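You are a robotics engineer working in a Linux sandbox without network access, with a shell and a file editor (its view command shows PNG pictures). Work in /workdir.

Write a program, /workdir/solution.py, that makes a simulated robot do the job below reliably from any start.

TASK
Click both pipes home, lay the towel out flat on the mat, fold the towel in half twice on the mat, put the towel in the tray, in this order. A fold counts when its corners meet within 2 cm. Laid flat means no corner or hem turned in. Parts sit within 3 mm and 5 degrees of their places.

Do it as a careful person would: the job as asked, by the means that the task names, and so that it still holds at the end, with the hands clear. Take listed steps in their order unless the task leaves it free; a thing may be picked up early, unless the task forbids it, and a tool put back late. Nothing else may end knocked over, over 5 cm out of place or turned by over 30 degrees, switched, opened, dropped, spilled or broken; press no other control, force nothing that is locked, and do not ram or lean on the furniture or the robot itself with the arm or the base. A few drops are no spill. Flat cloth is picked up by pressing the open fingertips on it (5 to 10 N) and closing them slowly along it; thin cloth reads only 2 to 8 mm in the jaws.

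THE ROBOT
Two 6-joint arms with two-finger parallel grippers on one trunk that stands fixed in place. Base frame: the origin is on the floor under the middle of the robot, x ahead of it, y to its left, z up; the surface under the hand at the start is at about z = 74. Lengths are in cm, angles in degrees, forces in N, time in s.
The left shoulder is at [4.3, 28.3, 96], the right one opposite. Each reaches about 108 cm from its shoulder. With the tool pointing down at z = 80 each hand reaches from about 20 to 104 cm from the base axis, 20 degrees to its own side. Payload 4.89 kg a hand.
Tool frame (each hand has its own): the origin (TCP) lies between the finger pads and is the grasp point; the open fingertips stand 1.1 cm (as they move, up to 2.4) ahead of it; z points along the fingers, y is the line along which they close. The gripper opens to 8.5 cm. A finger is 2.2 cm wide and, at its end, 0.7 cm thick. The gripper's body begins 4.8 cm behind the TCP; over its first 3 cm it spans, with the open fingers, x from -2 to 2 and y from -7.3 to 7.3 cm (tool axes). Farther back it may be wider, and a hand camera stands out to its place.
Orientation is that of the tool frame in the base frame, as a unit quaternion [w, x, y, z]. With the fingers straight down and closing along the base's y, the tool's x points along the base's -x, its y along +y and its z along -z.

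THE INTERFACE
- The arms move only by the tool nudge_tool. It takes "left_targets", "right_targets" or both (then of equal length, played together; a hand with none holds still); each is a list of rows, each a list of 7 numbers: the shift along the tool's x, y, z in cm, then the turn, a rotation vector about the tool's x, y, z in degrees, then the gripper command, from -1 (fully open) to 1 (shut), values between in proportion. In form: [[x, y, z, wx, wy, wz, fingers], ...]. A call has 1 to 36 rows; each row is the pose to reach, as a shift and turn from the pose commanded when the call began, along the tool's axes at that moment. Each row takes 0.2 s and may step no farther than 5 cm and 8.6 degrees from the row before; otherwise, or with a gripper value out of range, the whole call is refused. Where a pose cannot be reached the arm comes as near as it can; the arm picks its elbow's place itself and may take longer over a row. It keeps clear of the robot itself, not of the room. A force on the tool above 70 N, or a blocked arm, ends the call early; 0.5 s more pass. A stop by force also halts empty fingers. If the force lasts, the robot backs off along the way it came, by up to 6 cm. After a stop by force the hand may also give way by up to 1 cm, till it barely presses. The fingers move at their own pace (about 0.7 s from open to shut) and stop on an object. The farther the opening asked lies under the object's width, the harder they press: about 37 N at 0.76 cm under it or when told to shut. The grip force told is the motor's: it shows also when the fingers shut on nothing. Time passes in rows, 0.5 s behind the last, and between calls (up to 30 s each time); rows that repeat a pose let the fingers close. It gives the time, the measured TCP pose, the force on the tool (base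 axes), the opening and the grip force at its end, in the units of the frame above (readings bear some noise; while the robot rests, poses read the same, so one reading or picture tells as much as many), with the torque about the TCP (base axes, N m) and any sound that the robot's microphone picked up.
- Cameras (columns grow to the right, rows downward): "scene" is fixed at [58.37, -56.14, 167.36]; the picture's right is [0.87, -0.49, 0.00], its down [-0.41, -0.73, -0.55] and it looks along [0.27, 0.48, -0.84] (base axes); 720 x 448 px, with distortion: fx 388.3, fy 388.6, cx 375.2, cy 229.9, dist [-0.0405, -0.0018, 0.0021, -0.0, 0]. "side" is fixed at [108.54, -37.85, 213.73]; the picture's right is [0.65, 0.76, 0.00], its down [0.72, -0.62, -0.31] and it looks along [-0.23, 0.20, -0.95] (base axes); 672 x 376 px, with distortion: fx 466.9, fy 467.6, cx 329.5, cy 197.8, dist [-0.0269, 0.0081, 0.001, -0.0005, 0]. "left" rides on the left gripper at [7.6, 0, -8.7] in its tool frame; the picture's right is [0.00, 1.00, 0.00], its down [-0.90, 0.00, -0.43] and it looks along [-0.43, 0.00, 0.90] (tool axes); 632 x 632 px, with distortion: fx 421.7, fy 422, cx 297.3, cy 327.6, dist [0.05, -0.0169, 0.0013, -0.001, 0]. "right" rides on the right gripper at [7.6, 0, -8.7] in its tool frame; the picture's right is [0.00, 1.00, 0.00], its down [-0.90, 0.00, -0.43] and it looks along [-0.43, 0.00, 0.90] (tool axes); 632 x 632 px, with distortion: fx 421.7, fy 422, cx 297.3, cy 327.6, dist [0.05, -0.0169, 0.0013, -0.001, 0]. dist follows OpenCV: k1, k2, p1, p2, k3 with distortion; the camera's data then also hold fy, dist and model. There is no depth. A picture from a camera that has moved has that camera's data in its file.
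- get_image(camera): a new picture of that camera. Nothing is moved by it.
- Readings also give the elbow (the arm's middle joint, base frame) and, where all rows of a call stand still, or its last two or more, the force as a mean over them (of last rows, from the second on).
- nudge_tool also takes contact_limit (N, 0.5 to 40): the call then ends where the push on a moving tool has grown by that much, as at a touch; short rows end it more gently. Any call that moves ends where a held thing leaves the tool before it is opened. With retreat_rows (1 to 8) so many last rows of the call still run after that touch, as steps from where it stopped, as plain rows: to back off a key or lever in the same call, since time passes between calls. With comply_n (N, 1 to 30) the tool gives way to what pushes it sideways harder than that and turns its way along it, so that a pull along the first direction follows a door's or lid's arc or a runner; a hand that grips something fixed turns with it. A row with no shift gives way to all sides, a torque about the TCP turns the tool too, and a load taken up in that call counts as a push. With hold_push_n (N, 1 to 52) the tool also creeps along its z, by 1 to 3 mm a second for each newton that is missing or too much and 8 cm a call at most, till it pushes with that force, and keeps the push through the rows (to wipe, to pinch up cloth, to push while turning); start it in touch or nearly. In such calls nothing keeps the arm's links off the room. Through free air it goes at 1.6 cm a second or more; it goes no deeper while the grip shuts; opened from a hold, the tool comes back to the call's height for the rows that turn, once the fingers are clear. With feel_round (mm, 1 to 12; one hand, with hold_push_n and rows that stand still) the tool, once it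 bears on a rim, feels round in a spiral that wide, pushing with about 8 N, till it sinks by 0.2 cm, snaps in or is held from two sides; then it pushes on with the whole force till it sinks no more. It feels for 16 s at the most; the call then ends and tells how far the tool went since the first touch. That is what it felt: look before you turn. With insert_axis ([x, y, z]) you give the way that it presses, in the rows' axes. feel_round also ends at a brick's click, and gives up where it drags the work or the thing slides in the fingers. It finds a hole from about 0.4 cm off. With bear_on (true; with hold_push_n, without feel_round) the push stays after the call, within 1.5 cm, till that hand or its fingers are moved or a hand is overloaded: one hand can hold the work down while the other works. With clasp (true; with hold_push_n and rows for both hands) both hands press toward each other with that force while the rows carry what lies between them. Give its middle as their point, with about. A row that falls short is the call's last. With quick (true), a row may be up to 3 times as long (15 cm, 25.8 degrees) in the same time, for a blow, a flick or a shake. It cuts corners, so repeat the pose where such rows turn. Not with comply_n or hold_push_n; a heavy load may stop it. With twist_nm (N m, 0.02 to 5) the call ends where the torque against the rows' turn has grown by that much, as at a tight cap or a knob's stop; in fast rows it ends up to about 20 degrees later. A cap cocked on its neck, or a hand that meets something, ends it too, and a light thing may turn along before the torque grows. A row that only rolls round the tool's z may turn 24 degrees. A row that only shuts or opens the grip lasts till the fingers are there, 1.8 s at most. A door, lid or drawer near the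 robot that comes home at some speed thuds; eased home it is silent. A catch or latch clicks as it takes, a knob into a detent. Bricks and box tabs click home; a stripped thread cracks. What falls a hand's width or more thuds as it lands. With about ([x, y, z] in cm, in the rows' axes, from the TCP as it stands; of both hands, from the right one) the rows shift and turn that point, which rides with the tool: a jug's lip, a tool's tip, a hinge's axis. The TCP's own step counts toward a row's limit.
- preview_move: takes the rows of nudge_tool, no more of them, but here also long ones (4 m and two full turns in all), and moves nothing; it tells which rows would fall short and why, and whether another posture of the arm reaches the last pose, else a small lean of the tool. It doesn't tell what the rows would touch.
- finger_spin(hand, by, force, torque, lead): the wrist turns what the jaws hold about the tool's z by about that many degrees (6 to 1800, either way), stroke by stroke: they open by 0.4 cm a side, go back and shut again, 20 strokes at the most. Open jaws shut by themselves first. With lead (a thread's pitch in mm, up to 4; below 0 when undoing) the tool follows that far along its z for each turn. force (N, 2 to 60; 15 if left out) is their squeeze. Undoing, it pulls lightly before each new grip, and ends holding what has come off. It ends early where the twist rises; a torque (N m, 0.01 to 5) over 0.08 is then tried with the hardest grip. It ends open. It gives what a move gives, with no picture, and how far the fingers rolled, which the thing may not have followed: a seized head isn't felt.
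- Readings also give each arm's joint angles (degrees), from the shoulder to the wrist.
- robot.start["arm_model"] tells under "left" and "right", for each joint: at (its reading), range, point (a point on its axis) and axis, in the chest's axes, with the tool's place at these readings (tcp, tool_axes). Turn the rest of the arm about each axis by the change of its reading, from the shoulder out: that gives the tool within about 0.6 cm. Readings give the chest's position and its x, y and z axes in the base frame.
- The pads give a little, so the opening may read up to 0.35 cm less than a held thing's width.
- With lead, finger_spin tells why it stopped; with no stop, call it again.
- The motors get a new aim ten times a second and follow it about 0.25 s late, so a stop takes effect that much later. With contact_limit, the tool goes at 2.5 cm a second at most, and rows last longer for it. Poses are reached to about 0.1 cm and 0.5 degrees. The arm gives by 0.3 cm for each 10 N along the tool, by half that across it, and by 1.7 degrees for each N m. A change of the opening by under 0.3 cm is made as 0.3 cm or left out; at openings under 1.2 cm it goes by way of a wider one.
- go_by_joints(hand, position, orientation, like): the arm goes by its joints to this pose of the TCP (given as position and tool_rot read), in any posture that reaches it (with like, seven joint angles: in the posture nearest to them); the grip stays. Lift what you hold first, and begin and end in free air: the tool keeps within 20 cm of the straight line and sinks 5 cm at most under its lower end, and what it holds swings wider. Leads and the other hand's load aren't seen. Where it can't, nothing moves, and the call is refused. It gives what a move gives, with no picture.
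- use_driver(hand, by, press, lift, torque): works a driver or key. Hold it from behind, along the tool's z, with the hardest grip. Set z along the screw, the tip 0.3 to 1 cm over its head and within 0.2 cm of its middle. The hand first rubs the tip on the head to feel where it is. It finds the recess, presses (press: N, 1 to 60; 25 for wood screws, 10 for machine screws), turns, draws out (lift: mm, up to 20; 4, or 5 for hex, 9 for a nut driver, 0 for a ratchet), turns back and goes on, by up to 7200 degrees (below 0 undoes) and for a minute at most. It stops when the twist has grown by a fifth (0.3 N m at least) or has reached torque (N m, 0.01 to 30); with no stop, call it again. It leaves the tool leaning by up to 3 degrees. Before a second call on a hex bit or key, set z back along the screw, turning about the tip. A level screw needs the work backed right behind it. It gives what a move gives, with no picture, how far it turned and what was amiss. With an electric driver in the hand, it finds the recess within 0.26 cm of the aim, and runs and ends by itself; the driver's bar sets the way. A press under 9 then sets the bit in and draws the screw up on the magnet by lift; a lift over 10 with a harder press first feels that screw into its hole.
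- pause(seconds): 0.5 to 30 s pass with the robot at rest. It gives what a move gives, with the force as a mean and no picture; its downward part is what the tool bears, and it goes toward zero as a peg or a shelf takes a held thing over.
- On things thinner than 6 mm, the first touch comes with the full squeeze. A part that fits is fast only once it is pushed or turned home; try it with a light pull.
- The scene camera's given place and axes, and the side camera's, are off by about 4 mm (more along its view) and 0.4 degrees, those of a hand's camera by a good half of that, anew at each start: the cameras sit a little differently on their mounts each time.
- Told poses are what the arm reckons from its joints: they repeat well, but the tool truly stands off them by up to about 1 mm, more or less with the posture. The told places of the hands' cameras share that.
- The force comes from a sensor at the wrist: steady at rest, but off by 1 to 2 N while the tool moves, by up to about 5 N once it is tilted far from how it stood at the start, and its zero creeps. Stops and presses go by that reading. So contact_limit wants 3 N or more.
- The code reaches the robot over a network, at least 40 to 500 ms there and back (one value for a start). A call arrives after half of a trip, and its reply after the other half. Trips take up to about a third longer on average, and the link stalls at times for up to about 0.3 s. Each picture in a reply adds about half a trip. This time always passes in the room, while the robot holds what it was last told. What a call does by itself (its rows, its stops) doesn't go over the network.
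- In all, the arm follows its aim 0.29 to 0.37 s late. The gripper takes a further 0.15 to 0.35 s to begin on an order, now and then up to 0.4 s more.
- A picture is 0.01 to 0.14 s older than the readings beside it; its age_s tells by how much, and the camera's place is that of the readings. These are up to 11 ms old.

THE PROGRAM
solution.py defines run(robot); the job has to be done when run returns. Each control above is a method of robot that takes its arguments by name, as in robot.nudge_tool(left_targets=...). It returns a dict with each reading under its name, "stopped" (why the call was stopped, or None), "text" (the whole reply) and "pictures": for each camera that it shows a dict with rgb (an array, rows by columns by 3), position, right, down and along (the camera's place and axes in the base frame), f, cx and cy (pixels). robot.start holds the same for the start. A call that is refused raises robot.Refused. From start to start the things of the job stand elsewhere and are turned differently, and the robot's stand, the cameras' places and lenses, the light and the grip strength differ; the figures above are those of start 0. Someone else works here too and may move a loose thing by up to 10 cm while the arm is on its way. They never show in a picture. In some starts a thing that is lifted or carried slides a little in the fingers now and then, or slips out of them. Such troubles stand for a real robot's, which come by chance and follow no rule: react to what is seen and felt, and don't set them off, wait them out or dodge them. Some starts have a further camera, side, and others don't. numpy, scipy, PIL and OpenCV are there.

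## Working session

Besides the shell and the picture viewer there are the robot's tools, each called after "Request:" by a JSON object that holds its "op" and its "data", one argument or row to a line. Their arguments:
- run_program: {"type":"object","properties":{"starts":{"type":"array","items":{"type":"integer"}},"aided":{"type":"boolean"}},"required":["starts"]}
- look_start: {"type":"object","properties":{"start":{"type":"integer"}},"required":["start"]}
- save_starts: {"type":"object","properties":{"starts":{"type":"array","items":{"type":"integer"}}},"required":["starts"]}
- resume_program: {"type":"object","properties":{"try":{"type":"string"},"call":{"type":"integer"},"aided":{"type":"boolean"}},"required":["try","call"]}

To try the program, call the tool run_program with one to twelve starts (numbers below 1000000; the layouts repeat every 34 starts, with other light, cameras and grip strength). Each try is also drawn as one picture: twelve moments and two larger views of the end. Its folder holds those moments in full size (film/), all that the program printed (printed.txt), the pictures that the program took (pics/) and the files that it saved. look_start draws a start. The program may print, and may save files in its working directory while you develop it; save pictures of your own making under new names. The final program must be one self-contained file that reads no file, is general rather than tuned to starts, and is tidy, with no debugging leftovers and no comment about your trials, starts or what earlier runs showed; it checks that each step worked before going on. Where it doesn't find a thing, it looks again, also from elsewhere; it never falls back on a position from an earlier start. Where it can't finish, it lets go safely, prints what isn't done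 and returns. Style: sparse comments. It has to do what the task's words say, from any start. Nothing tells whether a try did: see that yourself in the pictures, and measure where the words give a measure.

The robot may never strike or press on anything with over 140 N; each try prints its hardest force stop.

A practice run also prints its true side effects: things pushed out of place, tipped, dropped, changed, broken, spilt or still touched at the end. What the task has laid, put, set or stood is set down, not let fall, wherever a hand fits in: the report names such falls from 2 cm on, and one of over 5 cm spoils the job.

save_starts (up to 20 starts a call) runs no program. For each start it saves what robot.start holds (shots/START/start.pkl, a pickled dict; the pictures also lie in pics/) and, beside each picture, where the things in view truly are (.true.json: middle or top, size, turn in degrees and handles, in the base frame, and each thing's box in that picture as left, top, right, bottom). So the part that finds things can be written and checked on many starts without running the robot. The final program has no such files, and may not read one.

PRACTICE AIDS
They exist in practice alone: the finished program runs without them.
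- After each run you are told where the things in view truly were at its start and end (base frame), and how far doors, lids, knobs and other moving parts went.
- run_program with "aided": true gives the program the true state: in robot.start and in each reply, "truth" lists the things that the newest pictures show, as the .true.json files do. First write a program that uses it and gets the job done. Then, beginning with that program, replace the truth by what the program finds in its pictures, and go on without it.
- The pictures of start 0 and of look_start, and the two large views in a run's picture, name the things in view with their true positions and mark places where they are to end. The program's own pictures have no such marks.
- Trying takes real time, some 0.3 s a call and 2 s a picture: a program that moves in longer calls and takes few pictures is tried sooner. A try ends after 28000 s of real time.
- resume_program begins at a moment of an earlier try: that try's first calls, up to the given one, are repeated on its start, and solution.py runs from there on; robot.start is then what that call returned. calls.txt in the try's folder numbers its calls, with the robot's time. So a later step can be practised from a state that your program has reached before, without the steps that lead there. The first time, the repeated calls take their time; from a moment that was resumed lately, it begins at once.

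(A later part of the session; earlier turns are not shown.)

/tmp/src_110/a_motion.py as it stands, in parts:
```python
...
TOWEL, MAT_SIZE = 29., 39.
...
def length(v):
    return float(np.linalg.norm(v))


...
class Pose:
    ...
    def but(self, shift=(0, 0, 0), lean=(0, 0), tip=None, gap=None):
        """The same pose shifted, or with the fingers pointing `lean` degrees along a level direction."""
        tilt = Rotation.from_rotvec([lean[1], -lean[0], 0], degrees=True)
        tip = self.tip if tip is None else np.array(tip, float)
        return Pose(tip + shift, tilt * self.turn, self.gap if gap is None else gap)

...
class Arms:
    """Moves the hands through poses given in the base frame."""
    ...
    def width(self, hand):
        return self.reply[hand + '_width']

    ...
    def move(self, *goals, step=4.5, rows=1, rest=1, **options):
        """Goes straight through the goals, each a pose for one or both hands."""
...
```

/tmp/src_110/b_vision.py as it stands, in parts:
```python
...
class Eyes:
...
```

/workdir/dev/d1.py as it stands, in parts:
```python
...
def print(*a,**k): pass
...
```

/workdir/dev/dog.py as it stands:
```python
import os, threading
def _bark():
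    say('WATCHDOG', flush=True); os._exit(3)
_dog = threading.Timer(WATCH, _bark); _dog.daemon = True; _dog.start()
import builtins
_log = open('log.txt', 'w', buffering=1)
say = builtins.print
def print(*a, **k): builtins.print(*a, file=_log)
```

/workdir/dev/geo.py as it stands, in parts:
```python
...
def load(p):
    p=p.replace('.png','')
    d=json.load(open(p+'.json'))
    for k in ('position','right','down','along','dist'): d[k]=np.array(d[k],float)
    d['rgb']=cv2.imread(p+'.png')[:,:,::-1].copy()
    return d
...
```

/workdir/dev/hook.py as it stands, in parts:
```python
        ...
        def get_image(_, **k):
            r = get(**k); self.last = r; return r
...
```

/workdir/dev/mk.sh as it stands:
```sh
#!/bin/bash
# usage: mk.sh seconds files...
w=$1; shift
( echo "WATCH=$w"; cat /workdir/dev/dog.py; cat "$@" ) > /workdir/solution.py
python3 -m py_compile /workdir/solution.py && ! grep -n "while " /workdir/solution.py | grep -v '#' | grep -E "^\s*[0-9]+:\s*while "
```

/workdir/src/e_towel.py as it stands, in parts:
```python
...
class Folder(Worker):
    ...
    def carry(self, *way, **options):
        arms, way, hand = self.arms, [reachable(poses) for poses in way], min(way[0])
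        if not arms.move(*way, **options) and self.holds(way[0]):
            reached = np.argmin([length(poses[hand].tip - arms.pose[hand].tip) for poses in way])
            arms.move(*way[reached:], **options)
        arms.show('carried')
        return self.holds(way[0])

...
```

Request:
{"op": "run_program", "data": {
  "starts": [179,180,181,182,183,184,185,186,187,188,189,190]
}}

```text
start 179: the program ran to its end; ended at 1249 s after 635 calls; force stops 0; side effects: none; picture: runs/110_start179/film.png
truly, at the start (base frame, cm): overflow pipe middle [95.0, -27.8, 76.6], turned -165.0 degrees; overflow pipe middle [96.7, -34.6, 76.6], turned -165.0 degrees; towel middle [77.6, 34.7, 75.7], its own corners [[74.4, 43.0, 74.1], [81.9, 38.4, 74.1], [79.9, 20.9, 74.5], [66.4, 36.3, 74.2]], 32% lying open; mat top [79.0, 1.7, 74.3], turned -90.0 degrees; wet tray top [73.1, -32.8, 74.4], turned -90.0 degrees; tray middle [76.0, -32.8, 75.4], turned -90.0 degrees
truly, at the end (base frame, cm): overflow pipe middle [87.1, -27.9, 76.4], turned -166.0 degrees; overflow pipe middle [87.0, -37.9, 76.4], turned -166.0 degrees; towel middle [74.1, -34.6, 74.9], its own corners [[79.3, -42.6, 74.5], [79.8, -42.5, 74.9], [80.0, -42.4, 75.0], [78.6, -41.4, 75.3]], 26% lying open; mat top [79.0, 1.7, 74.3], turned -90.0 degrees; wet tray top [73.2, -32.9, 74.4], turned -90.0 degrees; tray middle [76.1, -32.9, 75.4], turned -90.0 degrees; pipe holder middle [95.8, -31.2, 74.8], turned -75.0 degrees

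start 180: the program ran to its end; ended at 274 s after 148 calls; force stops 0; side effects: none; picture: runs/110_start180/film.png
truly, at the start (base frame, cm): overflow pipe middle [95.1, -25.3, 76.6], turned -178.0 degrees; overflow pipe middle [95.3, -32.3, 76.6], turned -178.0 degrees; towel middle [77.6, 34.7, 75.7], its own corners [[74.4, 43.0, 74.1], [81.9, 38.4, 74.1], [79.9, 20.9, 74.5], [66.4, 36.3, 74.2]], 32% lying open; mat top [79.0, 1.7, 74.3], turned -90.0 degrees; wet tray top [73.1, -32.8, 74.4], turned -90.0 degrees; tray middle [76.0, -32.8, 75.4], turned -90.0 degrees
truly, at the end (base frame, cm): overflow pipe middle [87.0, -27.8, 76.4], turned -178.0 degrees; overflow pipe middle [87.0, -37.8, 76.4], turned -177.0 degrees; towel middle [73.4, -33.2, 74.9], its own corners [[79.2, -40.8, 74.6], [79.7, -40.9, 74.8], [79.0, -41.2, 74.8], [79.5, -40.5, 74.5]], 26% lying open; mat top [79.0, 1.7, 74.3], turned -90.0 degrees; wet tray top [73.2, -32.8, 74.4], turned -90.0 degrees; tray middle [76.0, -32.8, 75.4], turned -90.0 degrees; pipe holder middle [95.2, -28.8, 74.8], turned -88.0 degrees; leaflet middle [109.9, -33.5, 87.3], turned -92.0 degrees

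start 181: the program ran to its end; ended at 325 s after 168 calls; force stops 0; side effects: none; picture: runs/110_start181/film.png
truly, at the start (base frame, cm): overflow pipe middle [95.5, -29.3, 76.6], turned -178.0 degrees; overflow pipe middle [95.7, -36.3, 76.6], turned -178.0 degrees; towel middle [77.6, 34.7, 75.7], its own corners [[74.4, 43.0, 74.1], [81.9, 38.4, 74.1], [79.9, 20.9, 74.5], [66.4, 36.3, 74.2]], 32% lying open; mat top [79.0, 1.7, 74.3], turned -90.0 degrees; wet tray top [73.1, -32.8, 74.4], turned -90.0 degrees
truly, at the end (base frame, cm): overflow pipe middle [87.0, -27.8, 76.4], turned -178.0 degrees; overflow pipe middle [87.0, -37.8, 76.4], turned -178.0 degrees; towel middle [73.4, -33.1, 74.8], its own corners [[79.4, -40.6, 74.7], [79.5, -40.8, 74.8], [79.2, -40.8, 75.0], [79.8, -40.7, 74.5]], 26% lying open; mat top [79.0, 1.7, 74.3], turned -90.0 degrees; wet tray top [73.2, -32.8, 74.4], turned -90.0 degrees; tray middle [76.0, -32.8, 75.4], turned -90.0 degrees; pipe holder middle [95.6, -32.8, 74.8], turned -88.0 degrees

start 182: the program ran to its end; ended at 303 s after 151 calls; force stops 0; side effects: none; picture: runs/110_start182/film.png
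truly, at the start (base frame, cm): overflow pipe middle [97.0, -29.5, 76.6], turned 169.0 degrees; overflow pipe middle [95.6, -36.4, 76.6], turned 169.0 degrees; towel middle [77.6, 34.7, 75.7], its own corners [[74.4, 43.0, 74.1], [81.9, 38.4, 74.1], [79.9, 20.9, 74.5], [66.4, 36.4, 74.2]], 32% lying open; mat top [79.0, 1.7, 74.3], turned -90.0 degrees; wet tray top [73.2, -32.8, 74.4], turned -90.0 degrees; tray middle [76.0, -32.8, 75.4], turned -90.0 degrees
truly, at the end (base frame, cm): overflow pipe middle [87.0, -28.0, 76.4], turned 168.0 degrees; overflow pipe middle [87.0, -38.0, 76.4], turned 169.0 degrees; towel middle [73.5, -34.0, 74.9], its own corners [[79.5, -41.5, 74.6], [79.9, -41.6, 74.8], [79.3, -42.0, 75.1], [79.7, -41.3, 74.5]], 26% lying open; mat top [79.0, 1.7, 74.3], turned -90.0 degrees; wet tray top [73.1, -32.9, 74.4], turned -90.0 degrees; tray middle [76.0, -33.0, 75.4], turned -90.0 degrees; pipe holder middle [96.3, -33.1, 74.8], turned -102.0 degrees

start 183: the program ran to its end; ended at 282 s after 149 calls; force stops 0; side effects: none; picture: runs/110_start183/film.png
truly, at the start (base frame, cm): overflow pipe middle [95.4, -29.6, 76.6], turned 176.0 degrees; overflow pipe middle [94.9, -36.6, 76.6], turned 176.0 degrees; towel middle [77.6, 34.7, 75.7], its own corners [[74.4, 43.0, 74.1], [81.9, 38.4, 74.1], [79.9, 20.9, 74.5], [66.4, 36.3, 74.2]], 32% lying open; mat top [79.0, 1.7, 74.3], turned -90.0 degrees; wet tray top [73.1, -32.8, 74.4], turned -90.0 degrees
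truly, at the end (base frame, cm): overflow pipe middle [87.0, -27.8, 76.4], turned 168.0 degrees; overflow pipe middle [87.0, -37.8, 76.4], turned 175.0 degrees; towel middle [73.3, -32.1, 74.8], its own corners [[79.5, -39.9, 74.7], [79.8, -39.4, 74.8], [79.1, -39.5, 75.5], [79.6, -39.9, 74.5]], 26% lying open; mat top [79.0, 1.7, 74.3], turned -90.0 degrees; wet tray top [73.2, -32.8, 74.4], turned -90.0 degrees; tray middle [76.0, -32.8, 75.4], turned -90.0 degrees; pipe holder middle [95.1, -33.1, 74.8], turned -94.0 degrees

start 184: the program ran to its end; ended at 299 s after 152 calls; force stops 0; side effects: none; picture: runs/110_start184/film.png
truly, at the start (base frame, cm): overflow pipe middle [96.2, -23.7, 76.6], turned 178.0 degrees; overflow pipe middle [96.0, -30.7, 76.6], turned 178.0 degrees; towel middle [77.6, 34.7, 75.7], its own corners [[74.4, 43.0, 74.1], [81.9, 38.4, 74.1], [79.9, 20.9, 74.5], [66.4, 36.3, 74.2]], 32% lying open; mat top [79.0, 1.7, 74.3], turned -90.0 degrees; wet tray top [73.1, -32.8, 74.4], turned -90.0 degrees; tray middle [76.0, -32.8, 75.4], turned -90.0 degrees; pipe holder middle [96.1, -27.2, 74.8], turned -92.0 degrees
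truly, at the end (base frame, cm): overflow pipe middle [87.0, -28.1, 76.4], turned 177.0 degrees; overflow pipe middle [86.9, -38.1, 76.4], turned 178.0 degrees; towel middle [73.5, -34.1, 74.8], its own corners [[79.6, -41.6, 74.6], [79.8, -41.5, 74.8], [79.2, -41.9, 74.8], [79.8, -41.5, 74.5]], 26% lying open; mat top [79.0, 1.7, 74.3], turned -90.0 degrees; wet tray top [73.1, -33.0, 74.4], turned -90.0 degrees; tray middle [75.9, -33.0, 75.4], turned -90.0 degrees; pipe holder middle [96.1, -27.2, 74.8], turned -92.0 degrees

start 185: the program ran to its end; ended at 272 s after 152 calls; force stops 0; side effects: none; picture: runs/110_start185/film.png
truly, at the start (base frame, cm): overflow pipe middle [97.0, -29.1, 76.6], turned 174.0 degrees; overflow pipe middle [96.2, -36.0, 76.6], turned 174.0 degrees; towel middle [77.6, 34.7, 75.7], its own corners [[74.4, 43.0, 74.1], [81.9, 38.4, 74.1], [79.9, 20.9, 74.5], [66.4, 36.3, 74.2]], 32% lying open; mat top [79.0, 1.7, 74.3], turned -90.0 degrees; wet tray top [73.1, -32.8, 74.4], turned -90.0 degrees; tray middle [76.0, -32.8, 75.4], turned -90.0 degrees
truly, at the end (base frame, cm): overflow pipe middle [86.9, -27.7, 76.4], turned 173.0 degrees; overflow pipe middle [86.9, -37.7, 76.4], turned 173.0 degrees; towel middle [73.5, -34.0, 74.8], its own corners [[79.6, -41.4, 74.7], [79.8, -41.6, 74.8], [79.5, -41.8, 74.9], [79.6, -41.6, 74.5]], 26% lying open; mat top [79.0, 1.7, 74.3], turned -90.0 degrees; wet tray top [73.0, -32.8, 74.4], turned -90.0 degrees; tray middle [75.9, -32.8, 75.4], turned -90.0 degrees; pipe holder middle [96.6, -32.5, 74.8], turned -96.0 degrees; leaflet middle [110.8, -22.9, 87.3], turned -90.0 degrees

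start 186: the program ran to its end; ended at 317 s after 152 calls; force stops 0; side effects: none; picture: runs/110_start186/film.png
truly, at the start (base frame, cm): overflow pipe middle [96.6, -27.7, 76.6], turned 171.0 degrees; overflow pipe middle [95.5, -34.6, 76.6], turned 171.0 degrees; towel middle [77.6, 34.7, 75.7], its own corners [[74.4, 43.0, 74.1], [81.9, 38.4, 74.1], [79.9, 20.9, 74.5], [66.4, 36.3, 74.2]], 32% lying open; mat top [79.0, 1.7, 74.3], turned -90.0 degrees; wet tray top [73.1, -32.8, 74.4], turned -90.0 degrees; tray middle [76.0, -32.8, 75.4], turned -90.0 degrees
truly, at the end (base frame, cm): overflow pipe middle [87.0, -28.0, 76.4], turned 170.0 degrees; overflow pipe middle [87.0, -38.0, 76.4], turned 171.0 degrees; towel middle [73.3, -33.7, 74.8], its own corners [[79.7, -40.7, 74.7], [79.9, -41.0, 74.8], [79.7, -41.2, 75.1], [79.9, -40.7, 74.5]], 26% lying open; mat top [79.0, 1.7, 74.3], turned -90.0 degrees; wet tray top [73.1, -32.9, 74.4], turned -90.0 degrees; tray middle [76.0, -33.0, 75.4], turned -90.0 degrees; pipe holder middle [96.0, -31.1, 74.8], turned -99.0 degrees; leaflet middle [111.5, -22.7, 87.3], turned -92.0 degrees

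start 187: the program ran to its end; ended at 290 s after 156 calls; force stops 0; side effects: none; picture: runs/110_start187/film.png
truly, at the start (base frame, cm): overflow pipe middle [96.2, -29.9, 76.6], turned 172.0 degrees; overflow pipe middle [95.2, -36.9, 76.6], turned 172.0 degrees; towel middle [77.6, 34.7, 75.7], its own corners [[74.4, 43.0, 74.1], [81.9, 38.4, 74.1], [79.9, 20.9, 74.5], [66.4, 36.3, 74.2]], 32% lying open; mat top [79.0, 1.7, 74.3], turned -90.0 degrees; wet tray top [73.1, -32.8, 74.4], turned -90.0 degrees; tray middle [76.0, -32.8, 75.4], turned -90.0 degrees
truly, at the end (base frame, cm): overflow pipe middle [87.1, -27.8, 76.4], turned 171.0 degrees; overflow pipe middle [87.1, -37.8, 76.4], turned 171.0 degrees; towel middle [73.5, -33.5, 74.9], its own corners [[79.6, -40.7, 74.7], [80.0, -40.9, 74.8], [79.6, -40.8, 75.0], [79.8, -40.7, 74.5]], 26% lying open; mat top [79.0, 1.7, 74.3], turned -90.0 degrees; wet tray top [73.3, -32.8, 74.4], turned -90.0 degrees; tray middle [76.1, -32.8, 75.4], turned -90.0 degrees; pipe holder middle [95.7, -33.4, 74.8], turned -98.0 degrees

start 188: the program ran to its end; ended at 304 s after 150 calls; force stops 0; side effects: none; picture: runs/110_start188/film.png
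truly, at the start (base frame, cm): overflow pipe middle [97.2, -28.2, 76.6], turned 176.0 degrees; overflow pipe middle [96.7, -35.2, 76.6], turned 176.0 degrees; towel middle [77.6, 34.7, 75.7], its own corners [[74.4, 43.0, 74.1], [81.9, 38.4, 74.1], [79.9, 20.9, 74.5], [66.4, 36.3, 74.2]], 32% lying open; mat top [79.0, 1.7, 74.3], turned -90.0 degrees; wet tray top [73.1, -32.8, 74.4], turned -90.0 degrees
truly, at the end (base frame, cm): overflow pipe middle [87.0, -27.8, 76.4], turned 176.0 degrees; overflow pipe middle [87.0, -37.8, 76.4], turned 175.0 degrees; towel middle [73.9, -35.0, 74.9], its own corners [[79.0, -43.0, 74.7], [79.8, -43.0, 74.7], [78.7, -43.2, 75.3], [79.1, -41.1, 74.5]], 26% lying open; mat top [79.0, 1.7, 74.3], turned -90.0 degrees; wet tray top [73.2, -32.8, 74.4], turned -90.0 degrees; tray middle [76.0, -32.8, 75.4], turned -90.0 degrees; pipe holder middle [97.0, -31.7, 74.8], turned -94.0 degrees; leaflet middle [112.6, -27.4, 87.3], turned -95.0 degrees

start 189: the program ran to its end; ended at 292 s after 150 calls; force stops 0; side effects: none; picture: runs/110_start189/film.png
truly, at the start (base frame, cm): overflow pipe middle [94.8, -23.2, 76.6], turned -174.0 degrees; overflow pipe middle [95.6, -30.2, 76.6], turned -174.0 degrees; towel middle [77.6, 34.7, 75.7], its own corners [[74.4, 43.0, 74.1], [81.9, 38.4, 74.1], [79.9, 20.9, 74.5], [66.4, 36.3, 74.2]], 32% lying open; mat top [79.0, 1.7, 74.3], turned -90.0 degrees; wet tray top [73.1, -32.8, 74.4], turned -90.0 degrees
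truly, at the end (base frame, cm): overflow pipe middle [87.0, -27.8, 76.4], turned -174.0 degrees; overflow pipe middle [87.0, -37.8, 76.4], turned -173.0 degrees; towel middle [73.7, -34.2, 74.9], its own corners [[79.2, -41.8, 74.5], [79.7, -41.9, 74.6], [79.4, -42.0, 75.0], [79.8, -41.7, 74.5]], 26% lying open; mat top [79.0, 1.7, 74.3], turned -90.0 degrees; wet tray top [73.2, -32.8, 74.4], turned -90.0 degrees; tray middle [76.0, -32.8, 75.4], turned -90.0 degrees; pipe holder middle [95.2, -26.7, 74.8], turned -84.0 degrees

start 190: the program ran to its end; ended at 317 s after 152 calls; force stops 0; side effects: none; picture: runs/110_start190/film.png
truly, at the start (base frame, cm): overflow pipe middle [95.2, -25.3, 76.6], turned -160.0 degrees; overflow pipe middle [97.6, -31.9, 76.6], turned -160.0 degrees; towel middle [77.6, 34.7, 75.7], its own corners [[74.4, 43.0, 74.1], [81.9, 38.4, 74.1], [79.9, 20.9, 74.5], [66.4, 36.3, 74.2]], 32% lying open; mat top [79.0, 1.7, 74.3], turned -90.0 degrees; wet tray top [73.1, -32.8, 74.4], turned -90.0 degrees
truly, at the end (base frame, cm): overflow pipe middle [87.1, -27.7, 76.4], turned -160.0 degrees; overflow pipe middle [87.1, -37.7, 76.4], turned -160.0 degrees; towel middle [73.5, -33.2, 75.0], its own corners [[79.7, -38.3, 74.7], [79.6, -41.1, 74.5], [79.1, -41.3, 74.5], [80.0, -40.1, 74.5]], 26% lying open; mat top [79.0, 1.7, 74.3], turned -90.0 degrees; wet tray top [73.2, -32.8, 74.4], turned -90.0 degrees; tray middle [76.1, -32.8, 75.4], turned -90.0 degrees; pipe holder middle [96.4, -28.6, 74.8], turned -70.0 degrees
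```

```bash
cd /workdir; cat runs/110_start*/printed.txt | head; cmp solution.py /tmp/solution_110.py && echo same; python3 - <<'E'
import cv2,glob,numpy as np
rows=[]
for s in ('188','190','185'):
    ps=[x for x in sorted(glob.glob(f'runs/110_start{s}/pics/*.png')) if '/000_' not in x]
    t=[]
    for p in ps[-6:]:
        im=cv2.resize(cv2.imread(p)[0:520,60:580],(320,320),interpolation=cv2.INTER_AREA); cv2.putText(im,s+p[-14:-4],(5,20),0,.6,(0,255,255),2); t.append(im)
    rows.append(np.hstack(t))
cv2.imwrite('dev/m.png',np.vstack(rows))
E
```

```text
same
```

View /workdir/dev/m.png

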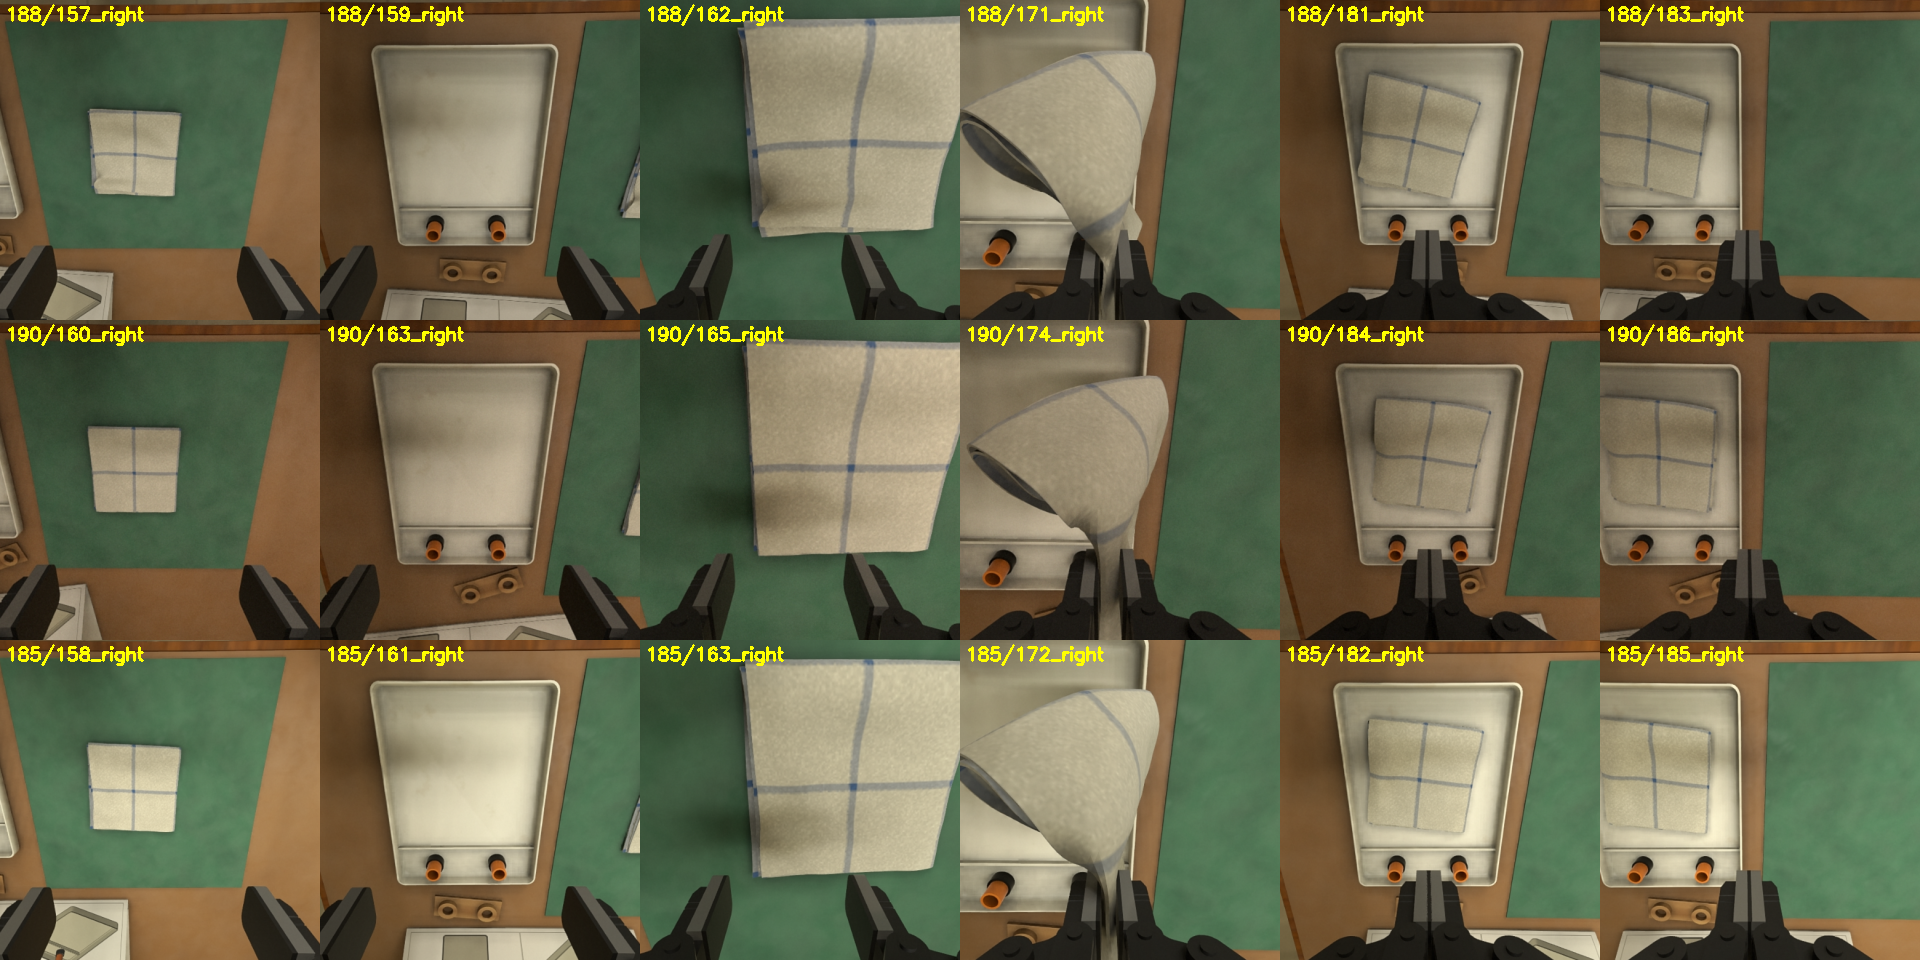

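```bash
cd /workdir && for s in 188 190; do echo "== $s $(grep get_image runs/110_start$s/calls.txt | tail -4 | awk '{printf "%s:%s ", $1,$2}')"; done
cat > dev/x13.py <<'E'
def tell(f, tag):
    r = f.arms.robot.get_image(camera='right')
    C = next((np.array(t['own_corners']) for t in r.get('truth', []) if t['name'] == 'towel'), None)
    print('#R', tag, C is not None and (C.tolist(), round(max(length(a - b) for a, b in combinations(C, 2)), 2)), 'w', f.arms.width('right'))
def run(robot):
    import json
    v = json.load(open('/workdir/dev/v.json'))
    arms = Arms(robot); eyes = Eyes(robot, arms); f = Folder(arms, eyes); f.basin = (np.array([73.15, -32.8]), 0.); f.mat = np.array([79., 1.7])
    arms.pose['right'] = arms.pose['right'].but(gap=0)
    over, leg = f.over_basin, TOWEL / 2 - 4.8 + .5
    tell(f, 'held')
    f.carry(over(8, leg + .5, 5), over(4.5, leg - 1, 15), over(1, .62 * leg, 20), *[over(*p) for p in v['down']], step=1.5)
    tell(f, 'down')
    arms.move(*[over(*p) for p in v['open']], rows=v.get('rows', 1), rest=3)
    arms.move(*[over(*p) for p in v['away']], step=1.5, rest=0)
    tell(f, 'released')
    a, h = v['stroke']
    arms.move(over(a, 7, ahead=4.6), over(a, h + .1, ahead=4.6), step=2, rest=0)
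    arms.move(over(-6.5, h, ahead=5), step=1.2, rest=0)
    arms.move(over(-6.5, 0, ahead=5), step=.4, rest=0, contact_limit=4)
    arms.move(over(-6.5, 7, ahead=5), step=2, rest=0)
    tell(f, 'stroked ' + str(v))
E
echo '{"down": [[-2.4,3,15],[-3.3,1.8,10]], "open": [[-3.3,1.8,10,6]], "away": [[-3.8,5,10,6],[-3.8,10,5,6]], "stroke": [-1.5,1.7]}' > dev/v.json
dev/mk.sh 300 src/[a-y]_*.py dev/hook.py dev/x13.py
```

```text
== 188 131:263.6 139:281.1 148:300.8 150:303.6 
== 190 133:273.5 141:292.2 150:313.2 152:316.3 
```

```bash
cd /workdir; ls; ls dev; cat dev/final.py; cat dev/x13.py; cat dev/v.json
```

```text
__pycache__
dev
pics
runs
shots
solution.py
src
start0
after.py
at.py
b.sh
cr.py
crop.py
cycpics.py
d1.py
d2.py
d3.py
d4.py
d5.py
d6.py
dog.py
e1.py
e10.py
e11.py
e12.py
e13.py
e14.py
e15.py
e16.py
e17.py
e18.py
e19.py
e2.py
e20.py
e21.py
e22.py
e3.py
e4.py
e5.py
e6.py
e7.py
e8.py
e9.py
final.py
geo.py
hook.py
l.sh
last.sh
lib0.py
lib1.py
lib2.py
m.png
m2.png
mk.sh
mock.py
mont.py
none.py
off.py
pk.py
r_full.py
r_pipes.py
r_towel.py
s.py
s2.py
summ.py
t1.py
v.json
v.sh
variant
which.py
x.sh
x1.py
x10.py
x11.py
x12.py
x13.py
x2.py
x3.py
x4.py
x5.py
x6.py
x7.py
x8.py
x9.py
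x_c2.py
x_common.py
import ast, glob, re
text = ''.join(open(f).read() for f in sorted(glob.glob('/workdir/src/[a-y]_*.py')))
lines = text.split('\n'); drop = set()
for node in ast.walk(ast.parse(text)):
    if isinstance(node, ast.Expr) and isinstance(node.value, ast.Call):
        name = ast.unparse(node.value.func)
        if name == 'print' or name.endswith('arms.show') or name == 'self.eyes.look':
            drop |= set(range(node.lineno - 1, node.end_lineno))
out = '\n'.join(l for i, l in enumerate(lines) if i not in drop)
out = re.sub(r'\bsay\(', 'print(', out)
compile(out, 'solution.py', 'exec')
open('/workdir/solution.py', 'w').write(out)
print(len(out.split('\n')), 'lines; longest', max(map(len, out.split('\n'))))
def tell(f, tag):
    r = f.arms.robot.get_image(camera='right')
    C = next((np.array(t['own_corners']) for t in r.get('truth', []) if t['name'] == 'towel'), None)
    print('#R', tag, C is not None and (C.tolist(), round(max(length(a - b) for a, b in combinations(C, 2)), 2)), 'w', f.arms.width('right'))
def run(robot):
    import json
    v = json.load(open('/workdir/dev/v.json'))
    arms = Arms(robot); eyes = Eyes(robot, arms); f = Folder(arms, eyes); f.basin = (np.array([73.15, -32.8]), 0.); f.mat = np.array([79., 1.7])
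    arms.pose['right'] = arms.pose['right'].but(gap=0)
    over, leg = f.over_basin, TOWEL / 2 - 4.8 + .5
    tell(f, 'held')
    f.carry(over(8, leg + .5, 5), over(4.5, leg - 1, 15), over(1, .62 * leg, 20), *[over(*p) for p in v['down']], step=1.5)
    tell(f, 'down')
    arms.move(*[over(*p) for p in v['open']], rows=v.get('rows', 1), rest=3)
    arms.move(*[over(*p) for p in v['away']], step=1.5, rest=0)
    tell(f, 'released')
    a, h = v['stroke']
    arms.move(over(a, 7, ahead=4.6), over(a, h + .1, ahead=4.6), step=2, rest=0)
    arms.move(over(-6.5, h, ahead=5), step=1.2, rest=0)
    arms.move(over(-6.5, 0, ahead=5), step=.4, rest=0, contact_limit=4)
    arms.move(over(-6.5, 7, ahead=5), step=2, rest=0)
    tell(f, 'stroked ' + str(v))
{"down": [[-2.4,3,15],[-3.3,1.8,10]], "open": [[-3.3,1.8,10,6]], "away": [[-3.8,5,10,6],[-3.8,10,5,6]], "stroke": [-1.5,1.7]}
```

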